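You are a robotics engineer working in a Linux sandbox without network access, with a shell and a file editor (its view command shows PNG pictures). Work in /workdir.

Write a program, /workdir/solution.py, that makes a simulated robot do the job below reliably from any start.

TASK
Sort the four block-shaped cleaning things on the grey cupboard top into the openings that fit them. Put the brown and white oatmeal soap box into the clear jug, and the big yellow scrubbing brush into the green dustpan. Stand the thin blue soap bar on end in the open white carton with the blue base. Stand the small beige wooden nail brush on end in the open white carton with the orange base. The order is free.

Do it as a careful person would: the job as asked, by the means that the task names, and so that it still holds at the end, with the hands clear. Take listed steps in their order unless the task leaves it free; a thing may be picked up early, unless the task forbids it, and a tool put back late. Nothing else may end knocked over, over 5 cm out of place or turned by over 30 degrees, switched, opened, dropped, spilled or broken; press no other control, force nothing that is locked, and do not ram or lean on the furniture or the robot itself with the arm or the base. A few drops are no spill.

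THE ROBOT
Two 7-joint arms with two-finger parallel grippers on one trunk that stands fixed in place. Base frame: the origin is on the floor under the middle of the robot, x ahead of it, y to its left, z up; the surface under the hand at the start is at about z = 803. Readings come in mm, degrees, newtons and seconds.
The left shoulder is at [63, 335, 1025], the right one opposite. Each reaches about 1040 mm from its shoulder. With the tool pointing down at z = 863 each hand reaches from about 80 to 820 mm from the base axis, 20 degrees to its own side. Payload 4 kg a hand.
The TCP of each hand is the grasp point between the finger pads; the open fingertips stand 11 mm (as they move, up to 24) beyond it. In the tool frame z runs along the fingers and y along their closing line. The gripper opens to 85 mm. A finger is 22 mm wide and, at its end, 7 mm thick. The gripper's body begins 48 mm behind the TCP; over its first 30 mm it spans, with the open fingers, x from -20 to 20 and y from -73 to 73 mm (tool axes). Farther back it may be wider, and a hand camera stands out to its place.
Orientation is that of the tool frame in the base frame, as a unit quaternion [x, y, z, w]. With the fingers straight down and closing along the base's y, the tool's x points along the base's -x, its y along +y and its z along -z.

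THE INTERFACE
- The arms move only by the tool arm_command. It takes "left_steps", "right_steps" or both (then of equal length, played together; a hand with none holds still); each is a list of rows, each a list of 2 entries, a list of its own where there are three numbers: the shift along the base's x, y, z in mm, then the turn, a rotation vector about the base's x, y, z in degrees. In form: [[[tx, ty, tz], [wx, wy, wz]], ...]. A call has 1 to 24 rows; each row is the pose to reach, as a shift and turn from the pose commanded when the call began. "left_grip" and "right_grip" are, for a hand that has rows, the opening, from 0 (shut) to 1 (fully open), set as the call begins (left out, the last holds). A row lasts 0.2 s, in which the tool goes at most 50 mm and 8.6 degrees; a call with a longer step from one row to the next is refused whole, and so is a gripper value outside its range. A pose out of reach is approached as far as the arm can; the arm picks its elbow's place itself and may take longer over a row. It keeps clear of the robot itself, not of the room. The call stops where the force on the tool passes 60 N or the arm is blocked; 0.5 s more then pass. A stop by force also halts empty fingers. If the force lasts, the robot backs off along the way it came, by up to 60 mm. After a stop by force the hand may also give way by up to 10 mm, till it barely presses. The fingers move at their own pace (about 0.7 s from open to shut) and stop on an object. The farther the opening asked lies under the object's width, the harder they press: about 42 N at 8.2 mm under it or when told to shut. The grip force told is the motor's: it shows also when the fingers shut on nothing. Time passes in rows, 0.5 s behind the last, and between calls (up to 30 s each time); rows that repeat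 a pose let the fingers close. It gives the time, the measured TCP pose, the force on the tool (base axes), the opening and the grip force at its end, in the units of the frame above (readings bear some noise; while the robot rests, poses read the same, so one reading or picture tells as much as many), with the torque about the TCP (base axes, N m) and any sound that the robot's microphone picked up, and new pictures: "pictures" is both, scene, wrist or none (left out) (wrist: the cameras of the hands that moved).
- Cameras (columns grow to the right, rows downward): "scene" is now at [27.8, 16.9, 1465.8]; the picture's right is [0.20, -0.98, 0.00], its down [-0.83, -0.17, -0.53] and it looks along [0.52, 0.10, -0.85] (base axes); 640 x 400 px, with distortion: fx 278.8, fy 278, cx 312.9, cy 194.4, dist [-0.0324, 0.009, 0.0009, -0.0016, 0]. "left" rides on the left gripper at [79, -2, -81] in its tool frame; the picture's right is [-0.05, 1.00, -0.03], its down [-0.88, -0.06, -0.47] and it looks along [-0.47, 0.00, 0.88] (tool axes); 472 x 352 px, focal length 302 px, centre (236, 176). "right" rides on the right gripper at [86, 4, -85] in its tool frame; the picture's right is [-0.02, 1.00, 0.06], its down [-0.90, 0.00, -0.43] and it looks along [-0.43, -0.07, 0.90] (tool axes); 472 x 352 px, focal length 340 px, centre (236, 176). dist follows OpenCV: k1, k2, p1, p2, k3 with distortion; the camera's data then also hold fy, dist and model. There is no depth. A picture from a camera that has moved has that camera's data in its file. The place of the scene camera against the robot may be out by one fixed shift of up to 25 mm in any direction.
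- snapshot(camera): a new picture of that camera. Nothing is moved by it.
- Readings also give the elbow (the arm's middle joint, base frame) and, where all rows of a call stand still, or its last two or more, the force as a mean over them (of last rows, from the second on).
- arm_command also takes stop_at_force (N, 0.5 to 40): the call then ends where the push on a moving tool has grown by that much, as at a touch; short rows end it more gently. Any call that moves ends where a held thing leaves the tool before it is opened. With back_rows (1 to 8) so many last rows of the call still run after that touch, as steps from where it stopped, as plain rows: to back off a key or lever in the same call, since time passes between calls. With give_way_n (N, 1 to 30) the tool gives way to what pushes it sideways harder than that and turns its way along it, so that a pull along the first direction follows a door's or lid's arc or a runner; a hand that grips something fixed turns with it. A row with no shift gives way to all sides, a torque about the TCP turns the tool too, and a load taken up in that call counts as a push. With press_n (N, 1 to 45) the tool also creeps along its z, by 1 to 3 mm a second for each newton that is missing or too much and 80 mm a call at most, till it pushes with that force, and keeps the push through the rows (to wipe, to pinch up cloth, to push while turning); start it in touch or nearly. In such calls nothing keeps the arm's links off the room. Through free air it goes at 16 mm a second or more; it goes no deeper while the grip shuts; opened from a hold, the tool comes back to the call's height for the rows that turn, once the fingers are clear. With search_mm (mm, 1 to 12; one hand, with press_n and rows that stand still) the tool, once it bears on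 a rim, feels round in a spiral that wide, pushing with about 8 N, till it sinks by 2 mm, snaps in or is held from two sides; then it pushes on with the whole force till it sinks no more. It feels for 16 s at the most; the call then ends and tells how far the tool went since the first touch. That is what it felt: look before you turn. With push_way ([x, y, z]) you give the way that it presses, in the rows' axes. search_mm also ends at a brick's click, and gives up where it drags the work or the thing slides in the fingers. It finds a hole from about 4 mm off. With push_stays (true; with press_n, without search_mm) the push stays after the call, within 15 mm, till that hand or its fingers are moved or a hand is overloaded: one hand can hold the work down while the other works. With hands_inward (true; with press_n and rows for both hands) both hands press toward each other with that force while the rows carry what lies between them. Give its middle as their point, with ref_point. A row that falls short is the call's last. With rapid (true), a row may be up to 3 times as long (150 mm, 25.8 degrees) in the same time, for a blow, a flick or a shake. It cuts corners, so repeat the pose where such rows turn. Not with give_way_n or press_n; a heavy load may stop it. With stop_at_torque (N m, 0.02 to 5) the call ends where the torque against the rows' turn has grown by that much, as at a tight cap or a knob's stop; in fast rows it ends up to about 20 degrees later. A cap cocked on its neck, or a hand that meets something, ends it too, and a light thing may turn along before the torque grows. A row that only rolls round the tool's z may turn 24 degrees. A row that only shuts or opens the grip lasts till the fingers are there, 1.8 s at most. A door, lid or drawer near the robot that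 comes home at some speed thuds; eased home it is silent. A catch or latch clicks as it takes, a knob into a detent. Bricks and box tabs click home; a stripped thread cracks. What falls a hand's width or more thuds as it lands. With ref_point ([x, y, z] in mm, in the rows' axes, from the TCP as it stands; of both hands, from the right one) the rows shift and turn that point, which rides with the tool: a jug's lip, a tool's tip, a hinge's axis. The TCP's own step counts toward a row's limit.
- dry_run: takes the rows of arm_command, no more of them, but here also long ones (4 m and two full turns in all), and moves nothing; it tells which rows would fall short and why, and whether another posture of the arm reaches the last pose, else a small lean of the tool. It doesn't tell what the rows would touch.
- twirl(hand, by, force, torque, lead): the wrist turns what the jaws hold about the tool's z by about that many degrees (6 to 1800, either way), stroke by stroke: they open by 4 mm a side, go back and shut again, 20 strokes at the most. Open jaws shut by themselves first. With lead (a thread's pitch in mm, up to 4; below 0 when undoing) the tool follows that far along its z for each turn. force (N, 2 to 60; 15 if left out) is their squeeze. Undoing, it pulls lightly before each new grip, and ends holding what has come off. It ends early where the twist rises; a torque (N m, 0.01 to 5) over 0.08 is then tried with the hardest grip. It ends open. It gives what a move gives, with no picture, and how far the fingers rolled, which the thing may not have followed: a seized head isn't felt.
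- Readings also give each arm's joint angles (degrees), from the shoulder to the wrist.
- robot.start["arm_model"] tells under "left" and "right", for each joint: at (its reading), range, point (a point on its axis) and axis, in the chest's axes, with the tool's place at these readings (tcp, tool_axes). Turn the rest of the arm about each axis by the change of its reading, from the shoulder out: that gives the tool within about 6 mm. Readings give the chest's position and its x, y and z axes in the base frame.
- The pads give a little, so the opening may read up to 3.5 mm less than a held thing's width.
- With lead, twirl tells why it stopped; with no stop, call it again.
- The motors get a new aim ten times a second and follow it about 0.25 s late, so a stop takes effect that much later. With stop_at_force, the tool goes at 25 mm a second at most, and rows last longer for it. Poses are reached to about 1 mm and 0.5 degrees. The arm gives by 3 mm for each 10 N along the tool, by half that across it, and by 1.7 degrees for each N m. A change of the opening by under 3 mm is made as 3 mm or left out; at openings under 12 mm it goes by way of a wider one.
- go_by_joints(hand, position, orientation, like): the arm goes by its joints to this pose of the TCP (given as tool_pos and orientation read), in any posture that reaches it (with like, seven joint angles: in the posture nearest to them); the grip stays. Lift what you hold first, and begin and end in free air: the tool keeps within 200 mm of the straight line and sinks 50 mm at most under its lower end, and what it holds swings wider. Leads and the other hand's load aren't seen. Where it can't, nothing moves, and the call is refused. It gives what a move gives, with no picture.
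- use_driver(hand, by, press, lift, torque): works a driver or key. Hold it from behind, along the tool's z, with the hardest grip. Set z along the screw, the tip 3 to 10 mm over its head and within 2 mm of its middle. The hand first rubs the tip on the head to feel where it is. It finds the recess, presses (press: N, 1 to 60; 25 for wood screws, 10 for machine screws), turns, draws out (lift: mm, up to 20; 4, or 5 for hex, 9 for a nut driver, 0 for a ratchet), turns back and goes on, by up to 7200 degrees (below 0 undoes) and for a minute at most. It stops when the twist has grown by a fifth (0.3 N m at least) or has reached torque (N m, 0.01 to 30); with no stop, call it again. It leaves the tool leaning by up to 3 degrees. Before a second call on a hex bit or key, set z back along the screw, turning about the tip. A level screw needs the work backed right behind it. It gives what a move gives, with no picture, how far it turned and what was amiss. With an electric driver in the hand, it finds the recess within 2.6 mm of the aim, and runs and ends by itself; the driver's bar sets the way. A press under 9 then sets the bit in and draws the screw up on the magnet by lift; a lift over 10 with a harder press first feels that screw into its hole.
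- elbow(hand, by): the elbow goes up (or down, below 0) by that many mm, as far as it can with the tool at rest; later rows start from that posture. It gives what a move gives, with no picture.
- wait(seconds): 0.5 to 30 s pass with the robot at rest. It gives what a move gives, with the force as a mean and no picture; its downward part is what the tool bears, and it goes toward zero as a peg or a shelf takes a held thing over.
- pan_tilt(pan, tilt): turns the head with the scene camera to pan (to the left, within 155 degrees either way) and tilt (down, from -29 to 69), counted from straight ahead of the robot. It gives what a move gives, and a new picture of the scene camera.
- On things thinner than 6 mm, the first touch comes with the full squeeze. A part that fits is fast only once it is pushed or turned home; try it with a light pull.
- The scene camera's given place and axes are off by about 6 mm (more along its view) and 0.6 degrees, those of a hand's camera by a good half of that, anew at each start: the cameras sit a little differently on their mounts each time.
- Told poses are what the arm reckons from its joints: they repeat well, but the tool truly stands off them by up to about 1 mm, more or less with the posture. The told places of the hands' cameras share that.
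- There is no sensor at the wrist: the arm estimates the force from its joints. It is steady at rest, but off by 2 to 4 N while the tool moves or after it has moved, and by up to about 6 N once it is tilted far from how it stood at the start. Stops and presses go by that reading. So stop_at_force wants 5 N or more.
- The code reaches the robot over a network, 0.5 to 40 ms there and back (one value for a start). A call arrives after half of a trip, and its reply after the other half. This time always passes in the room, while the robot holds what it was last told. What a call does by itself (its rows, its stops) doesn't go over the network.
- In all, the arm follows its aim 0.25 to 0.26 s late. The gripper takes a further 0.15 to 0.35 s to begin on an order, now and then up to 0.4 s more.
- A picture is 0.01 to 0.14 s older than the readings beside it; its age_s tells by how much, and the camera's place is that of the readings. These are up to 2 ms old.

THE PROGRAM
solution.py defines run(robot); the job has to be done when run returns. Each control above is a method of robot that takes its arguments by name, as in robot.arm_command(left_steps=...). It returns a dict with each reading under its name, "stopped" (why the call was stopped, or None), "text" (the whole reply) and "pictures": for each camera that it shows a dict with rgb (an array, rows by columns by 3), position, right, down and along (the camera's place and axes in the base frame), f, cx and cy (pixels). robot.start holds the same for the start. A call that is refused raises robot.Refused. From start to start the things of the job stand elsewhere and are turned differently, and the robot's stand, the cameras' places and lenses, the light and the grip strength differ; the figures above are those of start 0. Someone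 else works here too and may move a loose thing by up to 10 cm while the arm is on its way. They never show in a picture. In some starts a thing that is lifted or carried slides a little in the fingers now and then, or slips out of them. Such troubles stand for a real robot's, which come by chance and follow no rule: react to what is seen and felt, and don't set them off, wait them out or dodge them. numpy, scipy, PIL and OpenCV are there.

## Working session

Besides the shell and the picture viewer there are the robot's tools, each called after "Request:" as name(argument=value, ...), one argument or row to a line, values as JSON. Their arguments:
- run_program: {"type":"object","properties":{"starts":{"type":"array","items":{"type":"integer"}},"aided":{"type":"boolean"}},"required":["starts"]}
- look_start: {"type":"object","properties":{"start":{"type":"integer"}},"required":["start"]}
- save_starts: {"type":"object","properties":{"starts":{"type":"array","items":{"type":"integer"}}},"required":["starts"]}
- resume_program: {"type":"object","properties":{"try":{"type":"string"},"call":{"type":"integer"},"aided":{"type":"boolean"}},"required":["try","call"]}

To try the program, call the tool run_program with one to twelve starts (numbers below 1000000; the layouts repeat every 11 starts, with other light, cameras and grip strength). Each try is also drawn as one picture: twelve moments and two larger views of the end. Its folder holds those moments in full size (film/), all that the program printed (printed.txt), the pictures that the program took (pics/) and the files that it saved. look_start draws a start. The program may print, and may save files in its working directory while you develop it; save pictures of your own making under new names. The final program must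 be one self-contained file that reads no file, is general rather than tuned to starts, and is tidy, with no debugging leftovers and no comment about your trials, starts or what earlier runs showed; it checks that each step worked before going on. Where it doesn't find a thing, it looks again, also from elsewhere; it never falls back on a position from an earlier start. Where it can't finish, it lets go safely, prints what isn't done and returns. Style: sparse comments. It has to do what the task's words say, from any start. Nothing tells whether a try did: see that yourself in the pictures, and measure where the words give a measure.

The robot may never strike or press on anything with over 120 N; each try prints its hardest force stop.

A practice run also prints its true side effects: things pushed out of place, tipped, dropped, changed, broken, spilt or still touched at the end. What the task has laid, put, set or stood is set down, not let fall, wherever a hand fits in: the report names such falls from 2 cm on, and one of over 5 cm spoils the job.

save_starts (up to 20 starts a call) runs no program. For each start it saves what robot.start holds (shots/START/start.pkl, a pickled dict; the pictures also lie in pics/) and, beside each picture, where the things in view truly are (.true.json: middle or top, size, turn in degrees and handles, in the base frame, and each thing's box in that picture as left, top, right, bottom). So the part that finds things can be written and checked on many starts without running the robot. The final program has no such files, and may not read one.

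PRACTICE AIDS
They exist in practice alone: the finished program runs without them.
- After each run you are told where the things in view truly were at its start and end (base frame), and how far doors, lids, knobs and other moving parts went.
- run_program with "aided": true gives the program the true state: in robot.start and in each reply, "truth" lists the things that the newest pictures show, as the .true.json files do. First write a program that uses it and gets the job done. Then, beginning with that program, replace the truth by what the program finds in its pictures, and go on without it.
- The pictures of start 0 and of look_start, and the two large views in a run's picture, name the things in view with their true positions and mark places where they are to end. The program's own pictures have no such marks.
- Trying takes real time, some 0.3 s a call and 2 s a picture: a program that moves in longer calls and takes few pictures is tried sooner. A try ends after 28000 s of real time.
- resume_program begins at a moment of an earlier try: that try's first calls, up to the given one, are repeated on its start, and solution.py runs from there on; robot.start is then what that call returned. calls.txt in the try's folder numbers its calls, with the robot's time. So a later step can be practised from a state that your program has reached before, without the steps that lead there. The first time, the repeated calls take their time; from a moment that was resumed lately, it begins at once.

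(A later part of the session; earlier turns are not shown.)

```bash
cd /workdir && cat src/f_watch.py src/g_plan.py
```

```text
# ---------------------------------------------------------------- keeping track

class Watcher(Rig):
    """Keeps the places of the things up to date."""

    # Pictures of a tour: the point looked at (cupboard frame, y to the hand's side), distance, yaw, tilt.
    TOUR = ((0, 130, 440, 25, -10), (0, 210, 420, 90, -15), (0, 10, 350, 130, 20),
            (-30, 160, 400, 180, 20), (-10, 70, 400, 260, -15))
    # How a load may have moved in the fingers: across and along them, and turned between the pads.
    SLIDES = np.r_[grid(range(-36, 37, 12), (-10, 0, 10, 20), [0]), grid((-12, 0, 12), (0, 10), (-40, -18, 18, 40))]

    def __init__(self, robot):
        super().__init__(robot)
        self.calibrated = False
        self.done = set()
        self.doubted = []

    def set_cupboard(self, cupboard):
        self.cupboard = cupboard
        self.fixtures[1:] = [Thing(ROOM, cupboard.pose)]

    def face_cupboard(self):
        for pan in (5, -12, 22):
            self.call("pan_tilt", pan=pan, tilt=54)
            cupboard = find_cupboard(self.look(), shift(480, 0, 803), [0])
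            if cupboard.score > SEEN:
                return self.set_cupboard(cupboard)
        raise Trouble("the cupboard is not in view")

    def peek(self, arm, options, scene=False):
        """Pictures from the cheapest of these poses that is safe; none if there is no such pose."""
        def risk(pose):
            parts = [hand_at(pose, OPEN)] + ([arm.load.moved(pose @ arm.load.pose)] if arm.load else [])
            room = clearance(np.concatenate([part.skin for part in parts]), self.surroundings())
            return arm.strain(pose) + tightness(room - (12 if self.calibrated else 24))

        choice = cheapest(options, risk)[1]
        if not choice:
            return []
        self.travel(arm, choice[0], None if arm.load else OPEN)
        return self.look(arm, scene=scene)

    def peek_into(self, arm, target):
        poses = [(abs(tilt - 18) / 4 + distance / 60, arm.vantage(downward(yaw, tilt), target, distance))
                 for yaw in range(0, 360, 30) for tilt in (18, 8, -4) for distance in (220, 280, 340)]
        return self.peek(arm, [(cost + gap(arm.pose, pose)[1] / 90, pose) for cost, pose in poses], scene=True)

    def tour(self, outward, twist):
        views = self.look()
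        for arm in self.arms:
            for x, y, distance, yaw, tilt in self.TOUR:
                target = self.cupboard.world((x, arm.side * (y + outward) - 40, 0))
                pose = arm.vantage(downward(arm.side * (yaw + twist), tilt), target, distance)
                inward = unit((arm.shoulder - target) * (1, 1, 0))
                views += self.peek(arm, [((pull + abs(rise)) / 30, shift(*inward * pull + UP * rise) @ pose)
                                         for pull in (0, 40, 80, 140) for rise in (0, -40, 40, 90)])
            self.park(arm)
        return views

    def survey(self, *wanted):
        """Looks over the whole cupboard, from ever new sides while a wanted thing is missing."""
        self.unsure = True
        for arm in sorted(self.arms, key=lambda each: each.load is not None):
            self.park(arm)
        if not self.cupboard:
            self.face_cupboard()
        views = []
        for outward, twist in ((0, 0), (110, 30), (-70, -20)):
            views += self.tour(outward, twist)
            if not self.calibrated:
                if not calibrate(views, self.cupboard.pose, self.mounts):
                    continue
                self.set_cupboard(find_cupboard(views, self.cupboard.pose, (-14, 0, 14)))
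                self.calibrated = True
            self.take_stock(views)
            if self.knows(*wanted):
                break
        if not self.calibrated:
            raise Trouble("the cameras could not be calibrated")
        self.unsure = False

    def in_hand(self, name):
        return next((arm for arm in self.arms if arm.load and arm.load.shape is SHAPES[name]), None)

    def loads(self):
        return [arm.held() for arm in self.arms if arm.load]

    def knows(self, *names):
        return all(name in self.things or name in self.done or self.in_hand(name) for name in names)

    def take_stock(self, views):
        sightings = {name: fit(thing, views, self.besides(name)) for name, thing in self.things.items()}
        self.things = {name: thing for name, thing in sightings.items()
                       if thing.score > SURE and thing.strays(self.things[name]) < 8}
        for name in SHAPES:
            if name not in self.things and not self.in_hand(name):
                thing = find(name, views, self.cupboard.pose, self.besides())
                if thing.score > (SURE if name in self.done else FOUND if name in GOALS else SEEN):
                    self.things = {key: other for key, other in self.things.items() if not other.overlaps(thing)}
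                    self.things[name] = thing
        for name, goal in GOALS.items():
            if name in self.things and goal in self.things:
                (self.done.add if self.things[goal].contains(self.things[name]) else self.done.discard)(name)

    def recheck(self, views, name):
        """Updates a thing from close by, and makes sure that it and its neighbours are still in place."""
        before, held = self.things[name], self.loads()
        sighting = fit(before, views, self.besides(name) + held)
        if sighting.score < SEEN or gap(sighting.pose, before.pose)[0] > 12 or sighting.strays(before) > 25:
            raise Trouble(f"the {name} does not show where it was")
        self.things[name] = sighting
        for other, thing in self.things.items():
            if other == name or other in self.done or gap(thing.pose, sighting.pose)[0] > 260:
                continue
            seen = fit(thing, views, self.besides(other) + held, NUDGED, reaches=(5, 3, 2))
            if seen.support > 50 and seen.score < GONE and self.doubted.count(other) < 2:
                self.doubted.append(other)
                raise Trouble(f"the {other} does not show where it was")

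    def has_moved(self, views, name):
        """Like recheck, but takes up the new place of a thing that plainly stands nearby."""
        try:
            self.recheck(views, name)
            return False
        except Trouble:
            sighting = find(name, views, self.cupboard.pose, self.besides(name) + self.loads())
            if sighting.score < FOUND or not 10 < gap(sighting.pose, self.things[name].pose)[0] < 130:
                raise
            self.things[name] = sighting
            return True

    def measure(self, arm, views):
        """Finds how the load sits in the fingers; returns how far that is from what was thought."""
        before, pads = arm.held(), arm.pose @ shift(z=12)
        square = shift(z=-12) @ squared(arm.load).pose
        starts = [pads @ shift(x, 0, z) @ turn(y=angle) @ square for x, z, angle in self.SLIDES]
        sighting = max((fit(before.moved(pose), views, (), IN_GRIP, pads, (14, 9, 6, 4, 3, 2)) for pose in starts),
                       key=lambda thing: thing.score - thing.strays(before) / 500)
        if sighting.score < GONE:
            return np.inf
        arm.load = sighting.moved(inverse(arm.pose) @ sighting.pose)
        return arm.held().strays(before)

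    def meeting_place(self):
        """A point low above the cupboard, away from its edge and the openings, with room for both hands."""
        spots = grid(np.arange(-110, 41, 25), np.arange(-240, 241, 30), (85, 115, 145, 180, 220))
        costs = spots[:, 2] + np.maximum(0, -30 - spots[:, 0])
        spots = self.cupboard.world(spots)
        costs += np.linalg.norm((spots[:, :2] - (420, 0)) * (0.6, 0.3), axis=1)
        for name in {JUG, BLUE, ORANGE} & self.things.keys():
            costs += np.maximum(0, 150 - np.linalg.norm((spots - self.things[name].position)[:, :2], axis=1))
        tools = [arm.slanted @ shift(z=-20) for arm in self.arms]
        points = np.concatenate([hand_at(tool, 60).skin for tool in tools] + [55 * BALL])

        def crowding(spot):
            strain = sum(arm.strain(shift(*spot) @ tool) for arm, tool in zip(self.arms, tools))
            return min(1000, 20 * (strain + tightness(clearance(points + spot, self.surroundings()) - 14)))

        return cheapest(zip(costs, spots), crowding)[1][0]

    def inspect(self, arm):
        """Shows the load's flat side to the other hand's camera and measures it."""
        viewer, spot = self.other(arm), self.meeting_place()
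        self.travel(arm, placed(arm.slanted, spot - apply(arm.slanted, arm.load.position)))
        poses = [viewer.vantage(viewer.slanted @ turn(z=-roll * viewer.side), spot, 240) for roll in (90, 45, 0)]
        views = self.peek(viewer, [(gap(viewer.pose, pose)[1] / 45, pose) for pose in poses])
        own = self.look(arm)
        moved = self.measure(arm, views + own) if views else np.inf
        if np.isinf(moved):
            raise Trouble("it cannot be made out in the fingers")
        arm.load_view = own[0]
        return moved


# ---------------------------------------------------------------- planning

APPROACH = 165
END_DEPTH = {SOAP: 16, NAIL: 19, BAR: 16}
HAND_OVER_COST, SET_DOWN_COST = 4, 14


def grip_at(point, approach, closing, width, depth, lean):
    """Tool pose whose fingers enter a thing at this point and go this deep, leaning in the plane of the pads."""
    pose = shift(*point)
    pose[:3, :3] = np.transpose([np.cross(closing, approach), closing, approach])
    return pose @ turn(y=lean) @ shift(z=depth - fingertip(width))


def end_grips(name, thing):
    """Ways to hold a thing by its end: (cost, tool pose in its frame)."""
    length, _, thickness = thing.shape.handle[1] * thing.scale
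    behind = 15 * (GOALS[name] == JUG)
    return [((lean / 22) ** 2, grip_at((-length / 2 - behind, 0, 0), (1, 0, 0), UP, thickness,
                                       END_DEPTH[name] + behind / np.cos(np.radians(lean)), lean))
            for lean in (0, -10, 10, -20, 20, -30, 30, -40, 40)]


def top_grips(thing):
    """Ways to take a lying thing from above: (cost, tool pose in its frame, opening)."""
    middle, size = thing.shape.handle * thing.scale
    up = thing.pose[2, :3]
    tall = np.abs(up).argmax()
    down = -np.sign(up[tall]) * np.eye(3)[tall]
    floor = (thing.shape.corners @ up).min() * thing.scale + 1.3
    depth = min(19, size[tall] - 4) if tall else 5
    for across, along in itertools.permutations({0, 1, 2} - {tall}):
        width = size[across]
        if width > 70:
            continue
        tips = grid((-11, 11), (-width / 2 - 7, width / 2 + 7), [fingertip(width)])
        offsets = [offset for offset in (0, -10, 10, -20, 20, -30, 30) if abs(offset) <= max(0, size[along] / 2 - 9)]
        for sense, offset, lean, roll in itertools.product((1, -1), offsets, range(-48, 49, 12), (0, -9, 9, -18, 18, -26, 26)):
            point = middle + down * (depth - size[tall] / 2) + offset * np.eye(3)[along]
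            rolled = turn(*roll * np.eye(3)[along])[:3, :3]
            grip = grip_at(point, rolled @ down, sense * rolled[:, across], width, 12, lean)
            lift = max(0, floor - (apply(grip, tips) @ up).min())
            grip = grip @ shift(z=-lift / max(0.3, -grip[:3, 2] @ up))
            bite = min((apply(grip, tips[side::2] * (1, width / (width + 14), 1)) - middle).dot(down).max() for side in (0, 1))
            if bite > min(0, 14 - size[tall] / 2):
                cost = (lean / 24) ** 2 + abs(roll) / 4 + (offset / 14) ** 2
                slant = 24 * np.tan(np.radians(abs(roll)))
                yield cost, grip, min(OPEN, width + slant + 18)
                yield cost + 1, grip, min(OPEN, width + slant + 9)


def passable(load, grip):
    """The like grips by which the other hand can take a load, those farthest from the holding hand first."""
    holder = hand_at(inverse(load.pose), span(load))
    width = span(load.moved(inverse(grip))) + 20
    choices = []
    for mirror in (np.eye(4), turn(x=180), turn(y=180), turn(z=180)):
        taker = hand_at(mirror @ grip, width)
        if taker.pose[:3, 2] @ holder.pose[:3, 2] < 0.2 and holder.clearance(swept(taker.skin, -30 * taker.pose[:3, 2])) > 4:
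            choices.append(taker.pose)
    return sorted(choices, key=lambda pose: -np.linalg.norm(apply(pose, (0, 0, -100)) - holder.world((50, 0, -100))))


class Planner(Watcher):
    """Chooses hands, grips and places by their cost: infinite for what cannot be done."""

    def lowering(self, arm, load, pose, name, goal):
        """Cost of lowering a load to this pose, and the tool's poses above it, at the entry, and where it lets go."""
        container, holding = self.things.get(goal), inverse(load.pose)
        start = container.shape.high[2] + 22 if goal in NARROW else 110
        twist = fall = 0
        if goal == BLUE:
            # The bar enters along the mouth's longer side; turned inside, it lets the fingers go deeper.
            skew = (angle_about(UP, container.pose[:3, 1], pose[:3, 1]) + 90) % 180 - 90
            twist = np.clip(skew, -25, 25) - skew
        above = placed(turn(z=twist) @ pose, pose[:3, 3] + UP * start) @ holding
        cost = arm.strain(pose @ holding, above) + abs(twist) / 60
        if np.isinf(cost):
            return cost, None
        hand = hand_at(np.eye(4), span(load) + 4).skin
        if container:
            fingers = apply(pose @ holding, hand)
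            fingers = fingers[fingers[:, 2] < container.corners[:, 2].max() + 5]
            margin = 0.5 if goal in CARTONS else 2.5
            fall = next((z + 1 for z in range(90, -1, -1) if container.clearance(fingers + UP * z, 3) < margin), 0)
            play = container.clearance(load.moved(pose).skin)
            if play < 1 or fall > (70 if goal in CARTONS else 40):
                return np.inf, None
            cost += fall / 12 + max(0, fall - (44 if goal in CARTONS else 17)) / 2 + max(0, 6 - play) * (0.2 if twist else 0.7)
        skin, end = np.r_[hand, load.skin], shift(z=fall) @ pose @ holding
        way = np.r_[swept(apply(above, skin), UP * (fall - start)), apply(end, skin)]
        room = min(clearance(way, self.fixtures + self.besides(name, goal)), self.cupboard.clearance(apply(end, hand) + UP * 16))
        return cost + tightness(room), (above, shift(z=-48) @ above, end if fall else shift(z=-4) @ end)

    def plan_stow(self, arm, load, name):
        """Cost and pose, in its container, for a load held like this."""
        goal, holding = GOALS[name], inverse(load.pose)
        container = self.things[goal]
        rest = min(load.shape.rests if goal == PAN else ON_END, key=lambda way: (way @ holding)[2, 2])
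        if (rest @ holding)[2, 2] > -0.6:
            return np.inf, None
        rest = shift(z=FLOOR) @ resting(load.shape, rest, load.scale)
        if goal == JUG:
            knuckles = apply(rest @ holding, (0, 0, -32))
            rest = shift(*np.clip(-knuckles[:2], -8, 8)) @ rest
        if goal == PAN:
            options = [(abs(np.cos(np.radians(yaw))) + abs(x - 42) / 15 + abs(y) / 15, shift(x, y) @ turn(z=yaw) @ rest)
                       for yaw in range(0, 360, 15) for x in (20, 42, 62) for y in (0, -20, 20)]
        else:
            options = [(0, turn(z=yaw) @ rest) for yaw in np.arange(0, 360, 22.5 if goal == JUG else 7.5)]
        return cheapest(options, lambda spot: self.lowering(arm, load, container.pose @ spot, name, goal)[0])

    def plan_set_down(self, arm, name):
        """Pose on a free part of the cupboard that both hands reach."""
        load = arm.load
        rest = min(load.shape.rests, key=lambda way: (way @ inverse(load.pose))[2, 2])
        options = []
        for spot in self.cupboard.world(grid(np.arange(-140, 81, 20), np.arange(-320, 321, 20), [0])):
            room = min([thing.clearance([spot + 2 * UP, spot + 40 * UP], 110) for thing in self.besides(name)], default=110)
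            if room > 35:
                cost = (110 - room) / 6 + np.linalg.norm(spot[:2] - (400, 0)) / 40
                options += [(cost, shift(*spot) @ turn(z=yaw) @ resting(load.shape, rest, load.scale))
                            for yaw in range(0, 360, 45)]
        return cheapest(options, lambda pose: self.lowering(arm, load, pose, name, None)[0]
                        + gap(arm.held().pose, pose)[1] / 180)

    def plan_end_grip(self, arm, name, thing):
        if name not in END_DEPTH:
            return np.inf, None
        return cheapest(end_grips(name, thing), lambda grip: self.plan_stow(arm, thing.moved(inverse(grip)), name)[0])

    def plan_meeting(self, giver, grips):
        """Pose of the load, and the taker's grip, at which both hands are at ease."""
        taker, holding, spot = self.other(giver), inverse(giver.load.pose), self.meeting_place()
        options = []
        for rank, grip in enumerate(grips):
            aligned = turn(*swing(unit(grip[:3, 2] - holding[:3, 2]), (0, giver.side, 0)))
            for pitch, roll, rise in itertools.product(range(0, 360, 15), (0, -20, 20), (0, 35, 80, 135)):
                pose = shift(*spot + UP * rise) @ turn(x=roll) @ turn(y=pitch) @ aligned
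                level = 2 + (pose @ grip)[2, 2] + (pose @ holding)[2, 2]
                options.append((rank // 2 + 2 * level + abs(roll) / 20 + rise / 20, pose, grip))

        def effort(pose, grip):
            stands = [(arm, pose @ tool @ shift(z=back)) for arm, tool in ((giver, holding), (taker, grip)) for back in (0, -100)]
            cost = sum(arm.strain(tool) for arm, tool in stands) / 2
            if np.isinf(cost):
                return cost
            points = np.concatenate([hand_at(tool, 60).skin for _, tool in stands] + [giver.load.moved(pose).skin])
            return cost + tightness(clearance(points, self.surroundings()) - 10)

        return cheapest(options, effort)[1]

    def reaching(self, arm, name, grip, width):
        """Cost of reaching for a lying thing with this grip, and of lifting it out."""
        thing = self.things[name]
        hand = hand_at(thing.pose @ grip, width)
        back = -hand.pose[:3, 2]
        cost = arm.strain(hand.pose, hand.pose @ shift(z=-APPROACH))
        obstacles = self.fixtures + self.besides(name)
        if np.isinf(cost) or back[2] < 0.5 or clearance(hand.skin, obstacles + [thing]) < 1.5:
            return np.inf
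        if clearance(swept(thing.skin + 5 * back, APPROACH * back), obstacles) < min(4, clearance(thing.skin, obstacles) - 1):
            return np.inf
        return cost + tightness(clearance(swept(hand.skin, APPROACH * back), obstacles))

    def plan_pick(self, name):
        """The arm, grip and opening from which the rest of the way is easiest."""
        thing = self.things[name]
        passes = {arm: self.plan_end_grip(self.other(arm), name, thing) for arm in self.arms}
        least = min(cost for cost, _ in passes.values()) if name in END_DEPTH else 0
        if np.isinf(least):
            raise Trouble(f"no hand can get it into the {GOALS[name]}")
        handicap = {arm: min(SET_DOWN_COST, cost - least) * (name in END_DEPTH) for arm, (cost, _) in passes.items()}

        def effort(arm, grip, width):
            cost = self.reaching(arm, name, grip, width)
            if np.isinf(cost):
                return cost
            load, end_grip = squared(thing.moved(inverse(grip))), passes[arm][1]
            if end_grip and passable(load, end_grip[0]):
                return cost
            return cost + np.clip(self.plan_stow(arm, load, name)[0] - least, 0, SET_DOWN_COST) - handicap[arm]

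        choice = cheapest([(cost + handicap[arm], arm, grip, width)
                           for cost, grip, width in top_grips(thing) for arm in self.arms], effort)[1]
        if not choice:
            raise Trouble("there is no room for the fingers around it")
        return choice
```

```bash
cd /workdir && cat src/a_geom.py src/c_model.py; cat dev/log.py; cat lg sm
```

```text
"""Sorts four cleaning things into the jug, the dustpan and the two cartons.

Things are found by fitting simple solids to pictures from all three cameras. What has to go
in on end is picked from above, passed to the other hand, measured there and lowered upright.
Lengths are in mm, angles in degrees, poses are 4x4 matrices in the base frame.
"""
import functools
import itertools

import cv2
import numpy as np
from scipy import ndimage
from scipy.optimize import least_squares
from scipy.spatial import ConvexHull
from scipy.spatial.transform import Rotation

SIDE = {"left": 1, "right": -1}
OPEN = 85.0
UP = np.array([0.0, 0.0, 1.0])


class Trouble(Exception):
    """A step did not work out."""


# ---------------------------------------------------------------- geometry

def unit(v):
    v = np.asarray(v, float)
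    return v / np.maximum(np.linalg.norm(v, axis=-1, keepdims=True), 1e-9)


def shift(x=0.0, y=0.0, z=0.0):
    pose = np.eye(4)
    pose[:3, 3] = x, y, z
    return pose


def turn(x=0.0, y=0.0, z=0.0):
    pose = np.eye(4)
    pose[:3, :3] = cv2.Rodrigues(np.radians([x, y, z]))[0]
    return pose


def rotvec(pose):
    return Rotation.from_matrix(pose[:3, :3]).as_rotvec(degrees=True)


def inverse(pose):
    back = np.eye(4)
    back[:3, :3] = pose[:3, :3].T
    back[:3, 3] = -pose[:3, 3] @ pose[:3, :3]
    return back


def apply(pose, points):
    return np.asarray(points, float) @ pose[:3, :3].T + pose[:3, 3]


def placed(pose, position):
    pose = pose.copy()
    pose[:3, 3] = position
    return pose


def gap(a, b):
    """Distance and angle between two poses."""
    cosine = (np.sum(a[:3, :3] * b[:3, :3]) - 1) / 2
    return np.linalg.norm(a[:3, 3] - b[:3, 3]), np.degrees(np.arccos(np.clip(cosine, -1, 1)))


def swing(a, b):
    """Rotation vector of the shortest turn from direction a to direction b."""
    axis = np.cross(a, b)
    return unit(axis) * np.degrees(np.arctan2(np.linalg.norm(axis), np.dot(a, b)))


def angle_about(axis, a, b):
    return np.degrees(np.arctan2(np.cross(a, b) @ axis, np.dot(a, b)))


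def heading(pose):
    return np.degrees(np.arctan2(pose[1, 0], pose[0, 0]))


def downward(yaw=0.0, tilt=0.0):
    """Tool pointing down; at yaw 0 its camera is on the robot's side."""
    return turn(z=yaw) @ turn(y=180 + tilt)


def grid(*axes):
    return np.stack(np.meshgrid(*axes, indexing="ij"), -1).reshape(-1, len(axes)).astype(float)


def line(start, goal, step=30.0, long_way=False):
    """Poses from start to goal: the tool's axis swings the shortest way, and the tool rolls about it."""
    tip = swing(start[:3, 2], goal[:3, 2])
    roll = heading(inverse(turn(*tip) @ start) @ goal)
    roll -= np.copysign(360, roll) * long_way
    way = goal[:3, 3] - start[:3, 3]
    count = int(max(np.linalg.norm(way) / step, np.hypot(1.4 * np.linalg.norm(tip), roll) / 7.8)) + 1
    return [placed(turn(*tip * share) @ start @ turn(z=roll * share), start[:3, 3] + way * share)
            for share in np.arange(1, count + 1) / count]


def swept(points, way, step=15):
    """Copies of the points all along a straight way."""
    shares = np.linspace(0, 1, int(np.linalg.norm(way) / step) + 2)
    return (points + shares[:, None, None] * way).reshape(-1, 3)


def cheapest(options, extra):
    """Of the options (cost, *choice), the one that costs least with extra(*choice) added."""
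    best = np.inf, None
    for cost, *choice in sorted(options, key=lambda option: option[0]):
        if cost >= best[0]:
            break
        cost += extra(*choice)
        if cost < best[0]:
            best = cost, choice
    return best
# ---------------------------------------------------------------- shapes

def ring(length, width, corner, z):
    """A level rounded rectangle, anticlockwise."""
    angles = np.radians([a + b for a in (0, 90, 180, 270) for b in (0, 30, 60, 90)])
    signs = np.repeat([(1, 1), (-1, 1), (-1, -1), (1, -1)], 4, 0)
    xy = signs * [length / 2 - corner, width / 2 - corner] + corner * np.c_[np.cos(angles), np.sin(angles)]
    return np.c_[xy, np.full(16, float(z))]


def circle(radius, z, first=0, last=360, step=15):
    angles = np.radians(np.arange(first, last + 1, step))
    return np.c_[radius * np.cos(angles), radius * np.sin(angles), np.full(len(angles), float(z))]


def closed(points):
    return np.r_[points, points[:1]]


def block(length, width, low, high, corner, edge):
    return np.concatenate([ring(length - 2 * inset, width - 2 * inset, max(corner - inset, 0.5), z)
                           for inset, rise in ((edge, 0), (0.3 * edge, 0.3 * edge), (0, edge))
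                           for z in (low + rise, high - rise)])


BALL = unit(np.delete(grid(*[(-1, 0, 1)] * 3), 13, 0))


def tube(a, b, radius):
    return np.r_[BALL * radius + a, BALL * radius + b]


class Shape:
    """Convex solids, each with the cue that shows its outline, and lines drawn on them.

    A line is (cue, points, the side it is seen from). `rests` are the ways the shape can lie,
    `handle` is the box (middle, size) that the fingers take, `hollow` the room in a container.
    """

    def __init__(self, solids, lines=(), rests=(np.eye(4),), period=360, handle=None, hollow=None, hides=True):
        self.solids, self.lines, self.rests, self.period, self.hides = solids, lines, rests, period, hides
        self.corners = np.concatenate([points for _, points in solids])
        self.low, self.high = self.corners.min(0), self.corners.max(0)
        self.handle = np.array(handle or ((0, 0, 0), self.high - self.low), float)
        self.planes = [bounding_planes(points) for _, points in solids]
        self.hollow = None if hollow is None else Shape([(None, hollow)])

    def skin(self):
        return np.concatenate([surface_points(points) for _, points in self.solids])

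    def distance(self, points):
        """A lower bound of each point's distance from the shape, negative inside it."""
        columns = np.ascontiguousarray(points.T, np.float32)
        outside = np.min([(normals @ columns - offsets[:, None]).max(0) for normals, offsets in self.planes], 0)
        return np.maximum(outside, -self.hollow.distance(points)) if self.hollow else outside


def surface_points(points):
    spacing = np.clip(np.ptp(points, axis=0).max() / 6, 6, 20)
    spots = []
    for a, b, c in points[ConvexHull(points).simplices]:
        steps = np.linspace(0, 1, int(1.5 * np.linalg.norm([b - a, c - a, c - b], axis=1).max() / spacing) + 2)
        shares = grid(steps, steps)
        spots.append(a + shares[shares.sum(1) < 1.001] @ [b - a, c - a])
    spots = np.concatenate(spots)
    return np.r_[points, spots[np.unique(np.round(spots / spacing), axis=0, return_index=True)[1]]]


def bounding_planes(points):
    """Planes (normals, offsets) that enclose the points: their larger faces and a few diagonals."""
    hull = ConvexHull(points)
    a, b, c = points[hull.simplices].transpose(1, 0, 2)
    areas = np.linalg.norm(np.cross(b - a, c - a), axis=1)
    normals = list(BALL[np.count_nonzero(BALL, axis=1) < 3])
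    for normal in hull.equations[areas > 0.08 * areas.max(), :3]:
        if np.max(np.array(normals) @ normal) < 0.995:
            normals.append(normal)
    normals = np.array(normals, np.float32)
    return normals, (points @ normals.T).max(0).astype(np.float32)


def scrubber_plate():
    half = [(81, 3), (74, 11), (55, 27), (40, 31.5), (0, 29), (-74, 23), (-81, 17)]
    return mirrored(*[(x, y, z) for x, y in half for z in (-18, -6)])


def jug_rim():
    return closed(np.r_[circle(58.5, 145.5, -140, 140, 10), [(-69, 7, 145.5), (-71, 0, 145.5), (-69, -7, 145.5)]])


def carton(length, width):
    """A carton whose neck leaves this much room."""
    mouth = ring(44.5, 49.5, 3, 120.5) - (0, 2.3, 0)
    neck = grid((-length / 2, length / 2), (-width / 2, width / 2), (0, 118))
    return Shape([("plain", np.r_[ring(58, 58, 3, 0), ring(61.5, 60.5, 3, 78), mouth]), (None, neck * (1.15, 1.12, 1))],
                 [("hole", closed(mouth), UP)], period=90, hollow=neck * (1, 1, 4) - 100 * UP)


def mirrored(*points):
    return np.array([(x, side * y, z) for x, y, z in points for side in (-1, 1)], float)


def boxes(*spans):
    return Shape([(None, grid(*span)) for span in spans])


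BAR, NAIL, SOAP, SCRUBBER = "blue soap bar", "nail brush", "soap box", "scrubbing brush"
JUG, PAN, BLUE, ORANGE = "jug", "dustpan", "blue carton", "orange carton"
GOALS = {SCRUBBER: PAN, SOAP: JUG, NAIL: ORANGE, BAR: BLUE}
CARTONS = (BLUE, ORANGE)
NARROW = (JUG, *CARTONS)
FLOOR = 3.5
ON_END = (turn(y=90), turn(y=-90))
ON_ANY_FACE = (np.eye(4), turn(x=90), turn(x=-90), turn(x=180)) + ON_END

SHAPES = {
    PAN: Shape([("green", mirrored((-44.5, 121, 0), (-43.5, 121.5, 47.5), (12, 121, 48), (126, 123, 9.5), (126, 123, 0))),
                ("green", tube((-40, 0, 47), (-159, 0, 47), 12)),
                (None, grid((-50, -28), (-12, 12), (40, 64))),
                (None, mirrored((126, 123, 0), (126, 123, 12), (171.5, 123, 3), (171.5, 123, 0)))],
               [("hole", closed(ring(45.5, 245, 1, 2) + (149, 0, 0)), UP)],
               hollow=grid((-28, 126), (-116, 116), (-100, 400)), hides=False),
    SCRUBBER: Shape([("yellow", scrubber_plate()),
                     ("yellow", tube((-53, 0, 31.5), (38, 0, 31.5), (12, 12.7, 11))),
                     ("yellow", tube((42, 0, 29), (55, 0, -6), (10, 12, 10))),
                     ("yellow", tube((-63, 0, 24), (-65, 0, -6), (10, 12, 10))),
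                     (None, block(150, 50, -42, -18, 15, 1))],
                    rests=(np.eye(4), turn(x=115), turn(x=-115), turn(x=78), turn(x=-78)),
                    handle=((-5, 0, 31.5), (80, 25.5, 22))),
    BLUE: carton(41, 52),
    ORANGE: carton(50, 46),
    BAR: Shape([("blue", block(58, 43, -4.5, 4.5, 3, 2.5))], rests=ON_ANY_FACE, period=180),
    NAIL: Shape([("warm", block(96, 36.5, -3, 17, 11, 4)), (None, block(82, 28, -17, -3, 8, 1))],
                rests=ON_ANY_FACE),
    SOAP: Shape([("plain", np.concatenate([ring(*size, 2, side * z) for side in (-1, 1)
                                           for *size, z in ((90.5, 62, 15.5), (70, 39, 17))]))],
                [("warm", closed(np.r_[[(-45, -10, 16), (-45, -29.5, 15.5), (45, -29.5, 15.5), (45, -10, 16)],
                                       circle(18, 17, 195, 345, 30)[::-1] + (0, -4.5, 0)]), UP)],
                rests=ON_ANY_FACE),
    JUG: Shape([("plain", np.r_[circle(50.5, 0), circle(60.5, 145.5)]),
                (None, grid((50, 102), (-11, 11), (25, 140))),
                (None, np.r_[jug_rim()[-6:], [(-55, 0, 105)]])],
               [("rim", jug_rim(), UP), ("plain", circle(50, 1.5), UP)],
               hollow=np.r_[circle(39, -100), circle(73.4, 400)], hides=False),
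}

CUPBOARD = Shape([(None, grid((-220, 200), (-400, 400), (-800, 0)))],
                 [("crack", np.array([(-202, 400, -2), (-202, -400, -2.0)]), UP),
                  ("plain", np.array([(-220.5, 400, -2.5), (-220.5, -400, -2.5)]), UP),
                  ("plain", np.array([(-200, -400, 0), (199, -400, 0), (199, 400, 0), (-200, 400, 0.0)]), UP)])
# Around the cupboard, in its frame: wall, window sill, window, and the cabinet to its right.
ROOM = boxes(((203, 400), (-1500, 1500), (-800, 270)), ((161, 400), (-1500, 1500), (247, 283)),
             ((270, 400), (-1500, 1500), (270, 1500)), ((-300, 203), (-1400, -570), (-800, 100)))
UNSEEN = boxes(((-1500, 1500), (-1500, 1500), (-1500, 150)))
TRUNK = boxes(((-200, 110), (-110, 110), (700, 1600)), ((-20, 140), (250, 410), (700, 1100)),
              ((-20, 140), (-410, -250), (700, 1100)))


class Thing:
    def __init__(self, shape, pose, scale=1.0):
        self.shape, self.pose, self.scale = shape, pose, scale
        self.score = self.support = 0.0

    def moved(self, pose):
        return Thing(self.shape, pose, self.scale)

    @property
    def position(self):
        return self.pose[:3, 3]

    @property
    def corners(self):
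        return self.world(self.shape.corners)

    @property
    def skin(self):
        return self.world(self.shape.skin)

    def world(self, points):
        return apply(self.pose, np.asarray(points, float) * self.scale)

    def local(self, points):
        return apply(inverse(self.pose), points) / self.scale

    def solids(self):
        return [self.world(points) for _, points in self.shape.solids]

    def clearance(self, points, most=40.0):
        """How near the points come to the thing, counted up to `most`."""
        local = self.local(points)
        local = local[np.all((local > self.shape.low - most) & (local < self.shape.high + most), axis=1)]
        return min(most, self.shape.distance(local).min() * self.scale) if len(local) else most

    def contains(self, other):
        spots = self.local(other.skin)
        return np.mean(self.shape.hollow.distance(spots) < 8) > 0.9 and spots[:, 2].min() < 30

    def overlaps(self, other):
        return min(self.clearance(other.skin), other.clearance(self.skin)) < -8

    def strays(self, other):
        """The farthest that any corner lies from its place in another pose of the same thing."""
        return np.linalg.norm(self.corners - other.corners, axis=1).max()
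import pickle, traceback, time
_run = run
def run(robot):
    f = open('log.txt', 'w'); shots = []; S = {'t': 0, 'truth': None, 'depth': 0, 'all': robot.start.get('truth')}
    np.set_printoptions(precision=1, suppress=True, linewidth=220)
    def L(*a): print(f"{S['t']:6.1f}", *a, file=f, flush=True)
    TN = {PAN: 'dustpan', JUG: 'measuring jug', BLUE: 'light bulb box', ORANGE: 'light bulb box'}
    def nm(th): return next((n for n, s in SHAPES.items() if s is th.shape), '?')
    def err(th, R=np.eye(3)):
        n = nm(th); c = th.world({JUG: (14, 0, 72.5), BLUE: (0, 0, 59), ORANGE: (0, 0, 59), PAN: (0, 0, 32)}.get(n, (0, 0, 0)))
        T = [t for v in shots[::-1] if v['t'] == shots[-1]['t'] for t in v['truth'] or [] if t['name'] == TN.get(n, n)]
        if not T: return ''
        t = min(T, key=lambda t: np.linalg.norm(c - t['centre']))
        return f"err{(c - t['centre']) @ R} tilt {t['tilt']}/{np.degrees(np.arccos(np.clip(th.pose[2, 2], -1, 1))):.0f}"
    call = Rig.call
    def _call(s, control, **a):
        def spy(**k):
            r = getattr(robot, control)(**k); S['t'] = r['t']
            h = a.get('hand') or next((h for h in SIDE if h + '_steps' in a), None)
            if h: L('  .', control[:5], h[0], len(a.get(h + '_steps', [])), {k: round(v, 2) for k, v in a.items() if isinstance(v, (int, float))}, np.round(r[h + '_tool_pos']), 'w', r[h + '_grip_width'], 'F', np.round(r[h + '_contact_force']), 'q', np.round(r[h + '_joint angles']).astype(int), ('STOP ' + r['stopped']) if r['stopped'] else '', *[f'{k}={v}' for k, v in r.items() if not k.startswith(('left', 'right', 'chest', 'head')) and k not in ('t', 'text', 'pictures', 'stopped', 'truth')])
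            return r
        class R: Refused = robot.Refused
        setattr(R, control, spy); s.robot = R
        try: return call(s, control, **a)
        finally: s.robot = robot
    Rig.call = _call
    def _picture(s, camera):
        r = robot.snapshot(camera=camera); p = dict(r['pictures'][camera])
        shots.append(dict(p, cam=camera, truth=r.get('truth'), t=S['t'], tag=f"{camera} {S['t']}")); return p
    Rig.picture = _picture
    look = Rig.look
    def _look(s, *a, **k):
        V = look(s, *a, **k)
        for i, v in enumerate(V):
            v.n = len(shots) - len(V) + i
            shots[v.n].update(parts=[p.astype('f4') for p in v.robot_parts], things={n: (t.pose, t.scale) for n, t in s.things.items()}, held={nm(a.load): (a.held().pose, a.load.scale) for a in s.arms if a.load}, arms={a.hand: (a.pose, a.width) for a in s.arms})
        S['s'] = s
        return V
    Rig.look = _look
    def wrap(name, after=None):
        g = getattr(Sorter, name)
        def w(s, *a, **k):
            tag = ' '.join(x.hand if isinstance(x, Arm) else x if isinstance(x, str) else f'v{x[0].n}-{x[-1].n}' if isinstance(x, list) and x and isinstance(x[0], View) else '' for x in a)
            if not after: L(name, tag)
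            try: r = g(s, *a, **k)
            except Trouble as e: L('TROUBLE in', name, tag, e); raise
            if after: L(name, tag, after(s, r, *a))
            return r
        setattr(Sorter, name, w)
    for n in ('pick', 'hand_over', 'stow', 'set_down', 'survey', 'inspect', 'lower'): wrap(n)
    G = globals(); fit0 = fit; fits = []
    def _fit(th, *a, **k):
        r = fit0(th, *a, **k); fits.append((nm(r)[:6], r.score, r.support, r.strays(th))); return r
    G['fit'] = _fit
    rc = Sorter.recheck
    def _rc(s, views, name, *a, **k):
        fits.clear()
        try: return rc(s, views, name, *a, **k)
        finally: L('recheck', name, f'v{views[0].n}', err(s.things[name]) if name in s.things else '', ' | '.join(f'{n} {sc:.2f} n{su} d{d:.1f}' for n, sc, su, d in fits))
    Sorter.recheck = _rc
    wrap('measure', lambda s, r, arm, *a: f'moved {r:.1f} score {fit0(arm.held(), a[0], (), IN_GRIP, arm.pose @ shift(z=12), (2,)).score:.2f} at {arm.load.position} {err(arm.held(), arm.pose[:3, :3])}')
    wrap('take_stock', lambda s, r, *a: ' | '.join(f'{n[:6]} {t.score:.2f} {np.round(t.position)}' + (f' sc{t.scale:.2f}' if t.scale != 1 else '') + (f' tilt{np.degrees(np.arccos(t.pose[2, 2])):.0f}' if t.pose[2, 2] < .9999 else '') for n, t in s.things.items()))
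    wrap('plan_pick', lambda s, r, n: f'{r[0].hand} lean/roll {np.degrees(np.arcsin((s.things[n].pose @ r[1])[2, :2]))} at {r[1][:3, 3]} w {r[2]:.0f} cost {s.reaching(r[0], n, *r[1:]):.1f}')
    wrap('has_moved', lambda s, r, *a: r)
    wrap('let_go', lambda s, r, *a: r)
    def final(s, r, arm, n):
        T = [t for t in shots[-2]['truth'] or [] if t['name'] == n]; g = s.things[GOALS[n]]
        return 'FINAL ' + (f"{g.local(T[0]['centre'])} tilt {T[0]['tilt']}" if T else '')
    wrap('check_stowed', final)
    try: _run(robot)
    except Exception: L(traceback.format_exc()); print(traceback.format_exc()[-600:])
    finally:
        s = S['s']; pickle.dump(shots, open('shots.pkl', 'wb')); pickle.dump(({c: m.__dict__ for c, m in s.mounts.items()}, s.cupboard and s.cupboard.pose), open('state.pkl', 'wb'))
#!/bin/bash
# lg dir from to [all]
awk -v a=${2:-0} -v b=${3:-99999} '$1>=a && $1<=b' /workdir/runs/$1/log.txt | sed -E 's/(left|right) joints allow.*//; s/  */ /g; s/stop_at_force/saf/; s/the force on the tool changed by as much as was asked.*/touch/' | if [ -z "$4" ]; then grep -v -E '^ ?[0-9.]+ \. ' ; else cat; fi | uniq | cut -c1-${W:-190}
#!/bin/bash
# summary of runs: sm 015
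for d in $(ls -d /workdir/runs/$1_* | sort -V); do echo "== $(basename $d) $(grep -E "FINAL" $d/log.txt | sed -E 's/.*check_stowed [a-z]* (....).*FINAL/\1/; s/  */ /g; s/tilt //' | tr '\n' ';')"; grep -E "TROUBLE|let_go.*False|has_moved.*True|Error|measure.* moved ([6-9]|[0-9][0-9])\." $d/log.txt | sed -E 's/  */ /g' | cut -c1-110 | uniq -w 7 | head -12; done
```

```bash
cd /workdir && ./sm 017; ./lg 017_start13 715 745 a
```

```text
== 017_start13 scru [38.8 -2.5 41.8] 0;soap [-4.9 0.2 46.8] 90;nail [ 0.8 -1.5 46.8] 90;
 105.6 TROUBLE in pick scrubbing brush the scrubbing brush does not show where it was
 187.1 measure left v31-32 moved 9.3 score 0.74 at [ 5.5 1.5 44. ] err[ 3.2 1.9 -2.1] tilt 0/2
 285.4 measure right v47-49 moved 15.2 score 0.56 at [18.9 1.5 56.1] err[ 0.2 -0. -1. ] tilt 45/46
 368.0 measure right v60-62 moved 6.0 score 0.64 at [-2.3 0.7 12.9] err[-4.8 1.3 1.7] tilt 43/45
 400.7 TROUBLE in stow left nail brush the left hand has lost what it held
 494.6 TROUBLE in pick nail brush the left hand has lost what it held
 735.3 TROUBLE in stow left blue soap bar the left hand has lost what it held
 736.0 TROUBLE in survey dustpan scrubbing brush blue carton orange carton blue soap bar nail brush soap box j
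== 017_start15 scru [42.1 1.2 45.1] 0;soap [-2.2 0.4 49.1] 90;nail [-0.3 0.2 50.1] 90;blue [ 0.7 -0.8 31.1] 90;
 98.8 TROUBLE in pick scrubbing brush the left hand has lost what it held
 312.7 TROUBLE in pick nail brush the nail brush does not show where it was
== 017_start16 scru [43.2 -1.8 47. ] 0;soap [ 1.6 -4.9 52. ] 90;nail [-5. -5. 52.] 90;blue [ 1.2 2.3 34. ] 90;
 178.6 measure left v24-26 moved 7.0 score 0.40 at [-1.1 1.4 -1.2] err[-4.7 2.4 -3.2] tilt 46/45
 200.2 measure right v27-29 moved 12.3 score 0.44 at [17.9 0.7 54.7] err[ 2.7 0.9 -1.7] tilt 136/135
 230.0 measure right v32-34 moved 10.3 score 0.56 at [13.4 1.5 59.6] err[-0.8 0.9 -2.2] tilt 135/135
 239.2 TROUBLE in stow right soap box the right hand has lost what it held
 344.8 measure left v50-52 moved 35.2 score 0.37 at [-4. 0. 5.6] err[ 1. 0.7 -14.6] tilt 33/5
 362.9 measure left v53-55 moved 9.3 score 0.36 at [-8.8 0.4 7.7] err[ -4. 1.1 -12.6] tilt 53/31
 379.3 measure right v56-58 moved 6.7 score 0.42 at [12.1 2.9 54.4] err[ 1.9 -1.7 -1.5] tilt 51/47
 419.4 TROUBLE in stow right soap box the right hand has lost what it held
 624.3 measure left v95-97 moved 25.8 score 0.60 at [-0.6 2.1 32.6] err[-3.3 2.4 0.5] tilt 43/43
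 715.8 TROUBLE in pick blue soap bar the right hand has lost what it held
 817.8 TROUBLE in hand_over right the right hand has lost what it held
 921.8 measure right v144-146 moved 10.2 score 0.64 at [ 8.6 1. 19.2] err[ 2.2 1.7 -4.1] tilt 47/40
== 017_start18 scru [42. -1.3 46. ] 0;soap [ 4.7 -10.2 50. ] 90;nail [ 6.6 0.3 50. ] 84;blue [ 0.5 -0.3 32. ] 90;
 153.3 TROUBLE in hand_over left the left hand has lost what it held
 241.0 TROUBLE in hand_over left the left hand has lost what it held
 369.2 measure right v57-59 moved 6.5 score 0.57 at [12.8 -0.1 52.9] err[-0.8 -1. 0.1] tilt 135/135
== 017_start23 scru [41.3 -1.3 46. ] 0;soap [ 2.5 -2.5 50. ] 90;nail [-2.2 0.6 51. ] 90;blue [-0.4 1. 32. ] 90;
 171.0 measure right v24-26 moved 7.4 score 0.37 at [1.2 0.3 5.9] err[0.1 0.5 1.2] tilt 65/68
 294.5 measure left v43-45 moved 15.9 score 0.61 at [ 5.2 0.1 20.1] err[-1.2 -0.5 4. ] tilt 21/23
 345.4 measure right v51-53 moved 10.6 score 0.63 at [21.4 -0.8 48. ] err[ 0.5 -0.5 -1.1] tilt 45/45
 412.8 measure left v62-64 moved 7.1 score 0.58 at [26.2 0.5 45.9] err[ 0.4 0.8 -1.9] tilt 45/44
 443.1 measure left v67-69 moved 15.6 score 0.59 at [23.5 0.3 53.4] err[ 0.7 0.7 -1.6] tilt 45/45
 496.5 measure right v76-78 moved 6.1 score 0.45 at [26.3 0.2 47. ] err[ 3.1 0.5 -0.6] tilt 76/76
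 547.0 measure left v84-86 moved 8.8 score 0.57 at [29. 0.6 49.1] err[ 0.3 0.6 -2. ] tilt 45/44
== 017_start25 scru [40.7 0.6 45.2] 0;soap [ 1. -1.8 49.2] 90;nail [ 0. 0.7 49.2] 90;blue [ 3.6 6.7 31.2] 90;
 345.8 TROUBLE in pick blue soap bar the fingers closed to 33 mm, which is not its width
 529.6 measure left v92-94 moved 6.8 score 0.64 at [-6.8 -0.5 51.8] err[-0.1 -0.5 -0.5] tilt 135/135
== 017_start28 scru [42.1 -0.1 44.6] 0;soap [ 0.6 3.1 48.6] 90;nail [-0.9 2.6 49.6] 90;blue [-3.6 -1.7 30.6] 90;
 137.0 TROUBLE in pick soap box the soap box does not show where it was
 214.9 TROUBLE in pick soap box the left hand has lost what it held
 303.3 TROUBLE in hand_over left the left hand has lost what it held
 494.6 TROUBLE in hand_over right the right hand has lost what it held
 587.3 TROUBLE in pick nail brush the right hand has lost what it held
 689.6 TROUBLE in hand_over right the right hand has lost what it held
1019.3 measure right v169-171 moved 6.7 score 0.64 at [ 4. 0.2 47.2] err[ 0.8 -0.4 -0.5] tilt 45/45
== 017_start30 scru [42.2 -1.5 45.2] 0;soap [-1.8 1.5 49.2] 90;nail [-0.3 5.3 50.2] 85;blue [-11.6 -1.4 31.2] 68;
 268.8 measure right v40-42 moved 6.5 score 0.32 at [-9.5 -0.4 19.6] err[0.8 1.8 0.2] tilt 45/34
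== 017_start31 scru [41. -1. 45.8] 0;soap [-4. -7.6 50.8] 90;nail [ 0.5 5.4 50.8] 90;blue [-2. 6.3 32.8] 90;
 182.4 measure right v27-29 moved 6.0 score 0.61 at [17.8 -0.3 49.5] err[-0.8 -0.7 0.8] tilt 135/135
 414.7 TROUBLE in pick blue soap bar the fingers closed to 33 mm, which is not its width
== 017_start32 scru [40.6 0.2 46.4] 0;soap [ 3.7 -6.1 50.4] 90;nail [-2.5 -4.2 51.4] 90;blue [ 0.2 0.4 32.4] 90;
== 017_start33 scru [43. 1.4 45.4] 0;soap [-1.3 -2.3 49.4] 90;nail [-1.7 8. 50.4] 84;blue [-4.7 -1.3 31.4] 90;
 716.4 . arm_c r 11 {} [ 471. -362. 967.] w 60.8 F [ 1. -0. 1.] q [-46 35 -15 98 -38 76 -35] 
 716.4 inspect left
 717.9 . arm_c l 3 {} [ 483. -226. 918.] w 8.8 F [2. 1. 2.] q [ 49 44 18 84 -73 47 12] 
 719.1 . arm_c r 3 {} [ 490. -350. 994.] w 60.8 F [ 1. -1. 1.] q [-37 33 -12 89 -33 82 -52] 
 720.4 . arm_c r 1 {'right_grip': 1.0} [ 490. -350. 994.] w 84.8 F [ 1. -1. 1.] q [-37 33 -12 89 -33 82 -52] 
 722.5 measure left v115-117 moved 2.9 score 0.58 at [-0.4 1.1 38.2] err[-1.7 1.1 -2.1] tilt 46/42
 722.5 stow left blue soap bar 
 729.5 . arm_c r 20 {} [ 300. -560. 1180.] w 84.8 F [ 1. -0. -0.] q [-62 4 -20 78 2 98 82] 
 735.3 . arm_c l 24 {} [ 377. -31. 1041.] w 0.0 F [-1. 0. 0.] q [ 58 22 14 80 -6 76 104] STOP stopped in row 24 (left hand): the held thing left the tool; the commanded pose is now the measu
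 735.3 TROUBLE in stow left blue soap bar the left hand has lost what it held
 735.3 survey dustpan scrubbing brush blue carton orange carton blue soap bar nail brush soap box jug
 736.0 . arm_c l 22 {} [ 374. -9. 1045.] w 0.0 F [-0. -2. -1.] q [ 57 20 14 83 -5 75 102] STOP stopped in row 1 (left hand): the held thing left the tool; the commanded pose is now the measu
 736.0 TROUBLE in survey dustpan scrubbing brush blue carton orange carton blue soap bar nail brush soap box jug the left hand was stopped on its way
```

```bash
cd /workdir && ls runs/017_start13 && cat runs/017_start13/printed.txt; cat dev/slips.py; python dev/slips.py runs/017_* runs/016_* runs/015_* runs/014_* 2>&1 | cut -c1-220
```

```text
calls.txt
film
film.png
log.txt
pics
printed.txt
shots.pkl
solution.py
state.pkl
scrubbing brush: the scrubbing brush does not show where it was
nail brush: the left hand has lost what it held
nail brush: the left hand has lost what it held
blue soap bar: the left hand has lost what it held
survey: the left hand was stopped on its way
The scrubbing brush is in the dustpan.
The soap box is in the jug.
The nail brush is in the orange carton.
The blue soap bar is in the blue carton.
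exec(open('/workdir/dev/off.py').read())
import re
for d in sys.argv[1:]:
    L=open(d+'/log.txt').read().split('\n')
    if not any('left the tool' in l or 'has lost' in l for l in L):continue
    V,top=loadlog(d);tg={};pos={};seen=set()
    for l in L:
        m=re.match(r' *([\d.]+) +\. arm_c (\w) \d+ \{(.*?)\} \[(.*?)\]',l)
        if m:
            pos[m[2]]=np.array(m[4].split(),float)
            if 'grip' in m[3]:tg[m[2]]=float(m[1])
        m=re.match(r' *([\d.]+) TROUBLE in (\w+) .*the (\w)\w+ hand has lost',l)
        if m and m[1] not in seen:
            seen.add(m[1]);t=float(m[1]);ts=[float(v.tag.split()[1]) for v in V];i=int(np.searchsorted(ts,t+.1))
            if i>=len(V):continue
            n=[n for n in GOALS if n not in V[i].things and (n in V[i-1].things or n in V[i-1].held)][0]
            tr=[x for v in V[i:i+11] for x in v.truth or [] if x['name']==n]
            p=apply(inverse(top),pos[m[3]])
            print(d[5:],n[:6],m[2],f'after {t-tg[m[3]]:.0f}s at',np.round(p),*([np.round(apply(inverse(top),tr[0]['centre'])-p)[:2],tr[0]['tilt']] if tr else []))
017_start13 nail b stow after 27s at [  20. -203.  200.] [-3. 12.] 180
017_start13 nail b pick after 2s at [  18. -177.   87.] [-4. -2.] 180
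017_start15 scrubb pick after 2s at [-108.  118.  148.] [ -3. -11.] 0
017_start16 soap b stow after 54s at [-42. -66. 250.] [-44.  88.] 27
017_start16 soap b stow after 50s at [-48. -73. 223.] [-37. 115.] 180
017_start16 blue s pick after 2s at [-112. -327.   89.] [11. -0.] 0
017_start16 blue s hand_over after 5s at [-103. -324.  206.] [ 6. -5.] 0
017_start18 soap b hand_over after 8s at [-85. -92. 164.] [-3. -8.] 0
017_start18 soap b hand_over after 8s at [-40. -87. 120.] [ 45. -32.] 0
017_start28 soap b pick after 1s at [-121.  -29.   81.] [-1.  0.] 0
017_start28 soap b hand_over after 5s at [-42.  28. 116.] [-12. -30.] 0
017_start28 nail b hand_over after 12s at [-56.  27. 126.] [   6. -123.] 180
017_start28 nail b pick after 2s at [-57. -82.  87.] [  3. -10.] 180
017_start28 nail b hand_over after 12s at [-36.  26. 156.] [-86.   7.] 180
016_start13 soap b pick after 2s at [ -76. -144.   86.] [2. 1.] 0
016_start13 blue s pick after 2s at [ 106. -212.  140.] [23. -7.] 0
016_start15 nail b survey after 80s at [ -64. -195.  294.] [-303.  -31.] 180
016_start16 nail b hand_over after 7s at [-124.  -43.  195.] [-3. -9.] 0
016_start18 nail b pick after 2s at [-157. -287.   85.] [ 2. -1.] 0
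016_start19 blue s hand_over after 10s at [-109. -138.  216.] [ -9. -37.] 0
016_start21 nail b hand_over after 10s at [-101. -109.  205.] [98. 15.] 90
016_start22 nail b pick after 2s at [-138. -295.  133.] [80. -7.] 180
016_start22 nail b pick after 1s at [ -37. -343.   79.] [-18.  31.] 180
015_start3 soap b inspect after 5s at [-98.  -3. 252.] [  49. -150.] 158
015_start4 scrubb pick after 1s at [-109.  117.  130.] [-5. -2.] 0
015_start4 nail b pick after 2s at [-156.  -41.  112.] [4. 4.] 0
015_start5 blue s hand_over after 12s at [-72. -76. 228.]
014_start7 blue s pick after 3s at [ -94. -188.  185.] [ 0. -1.] 0
```

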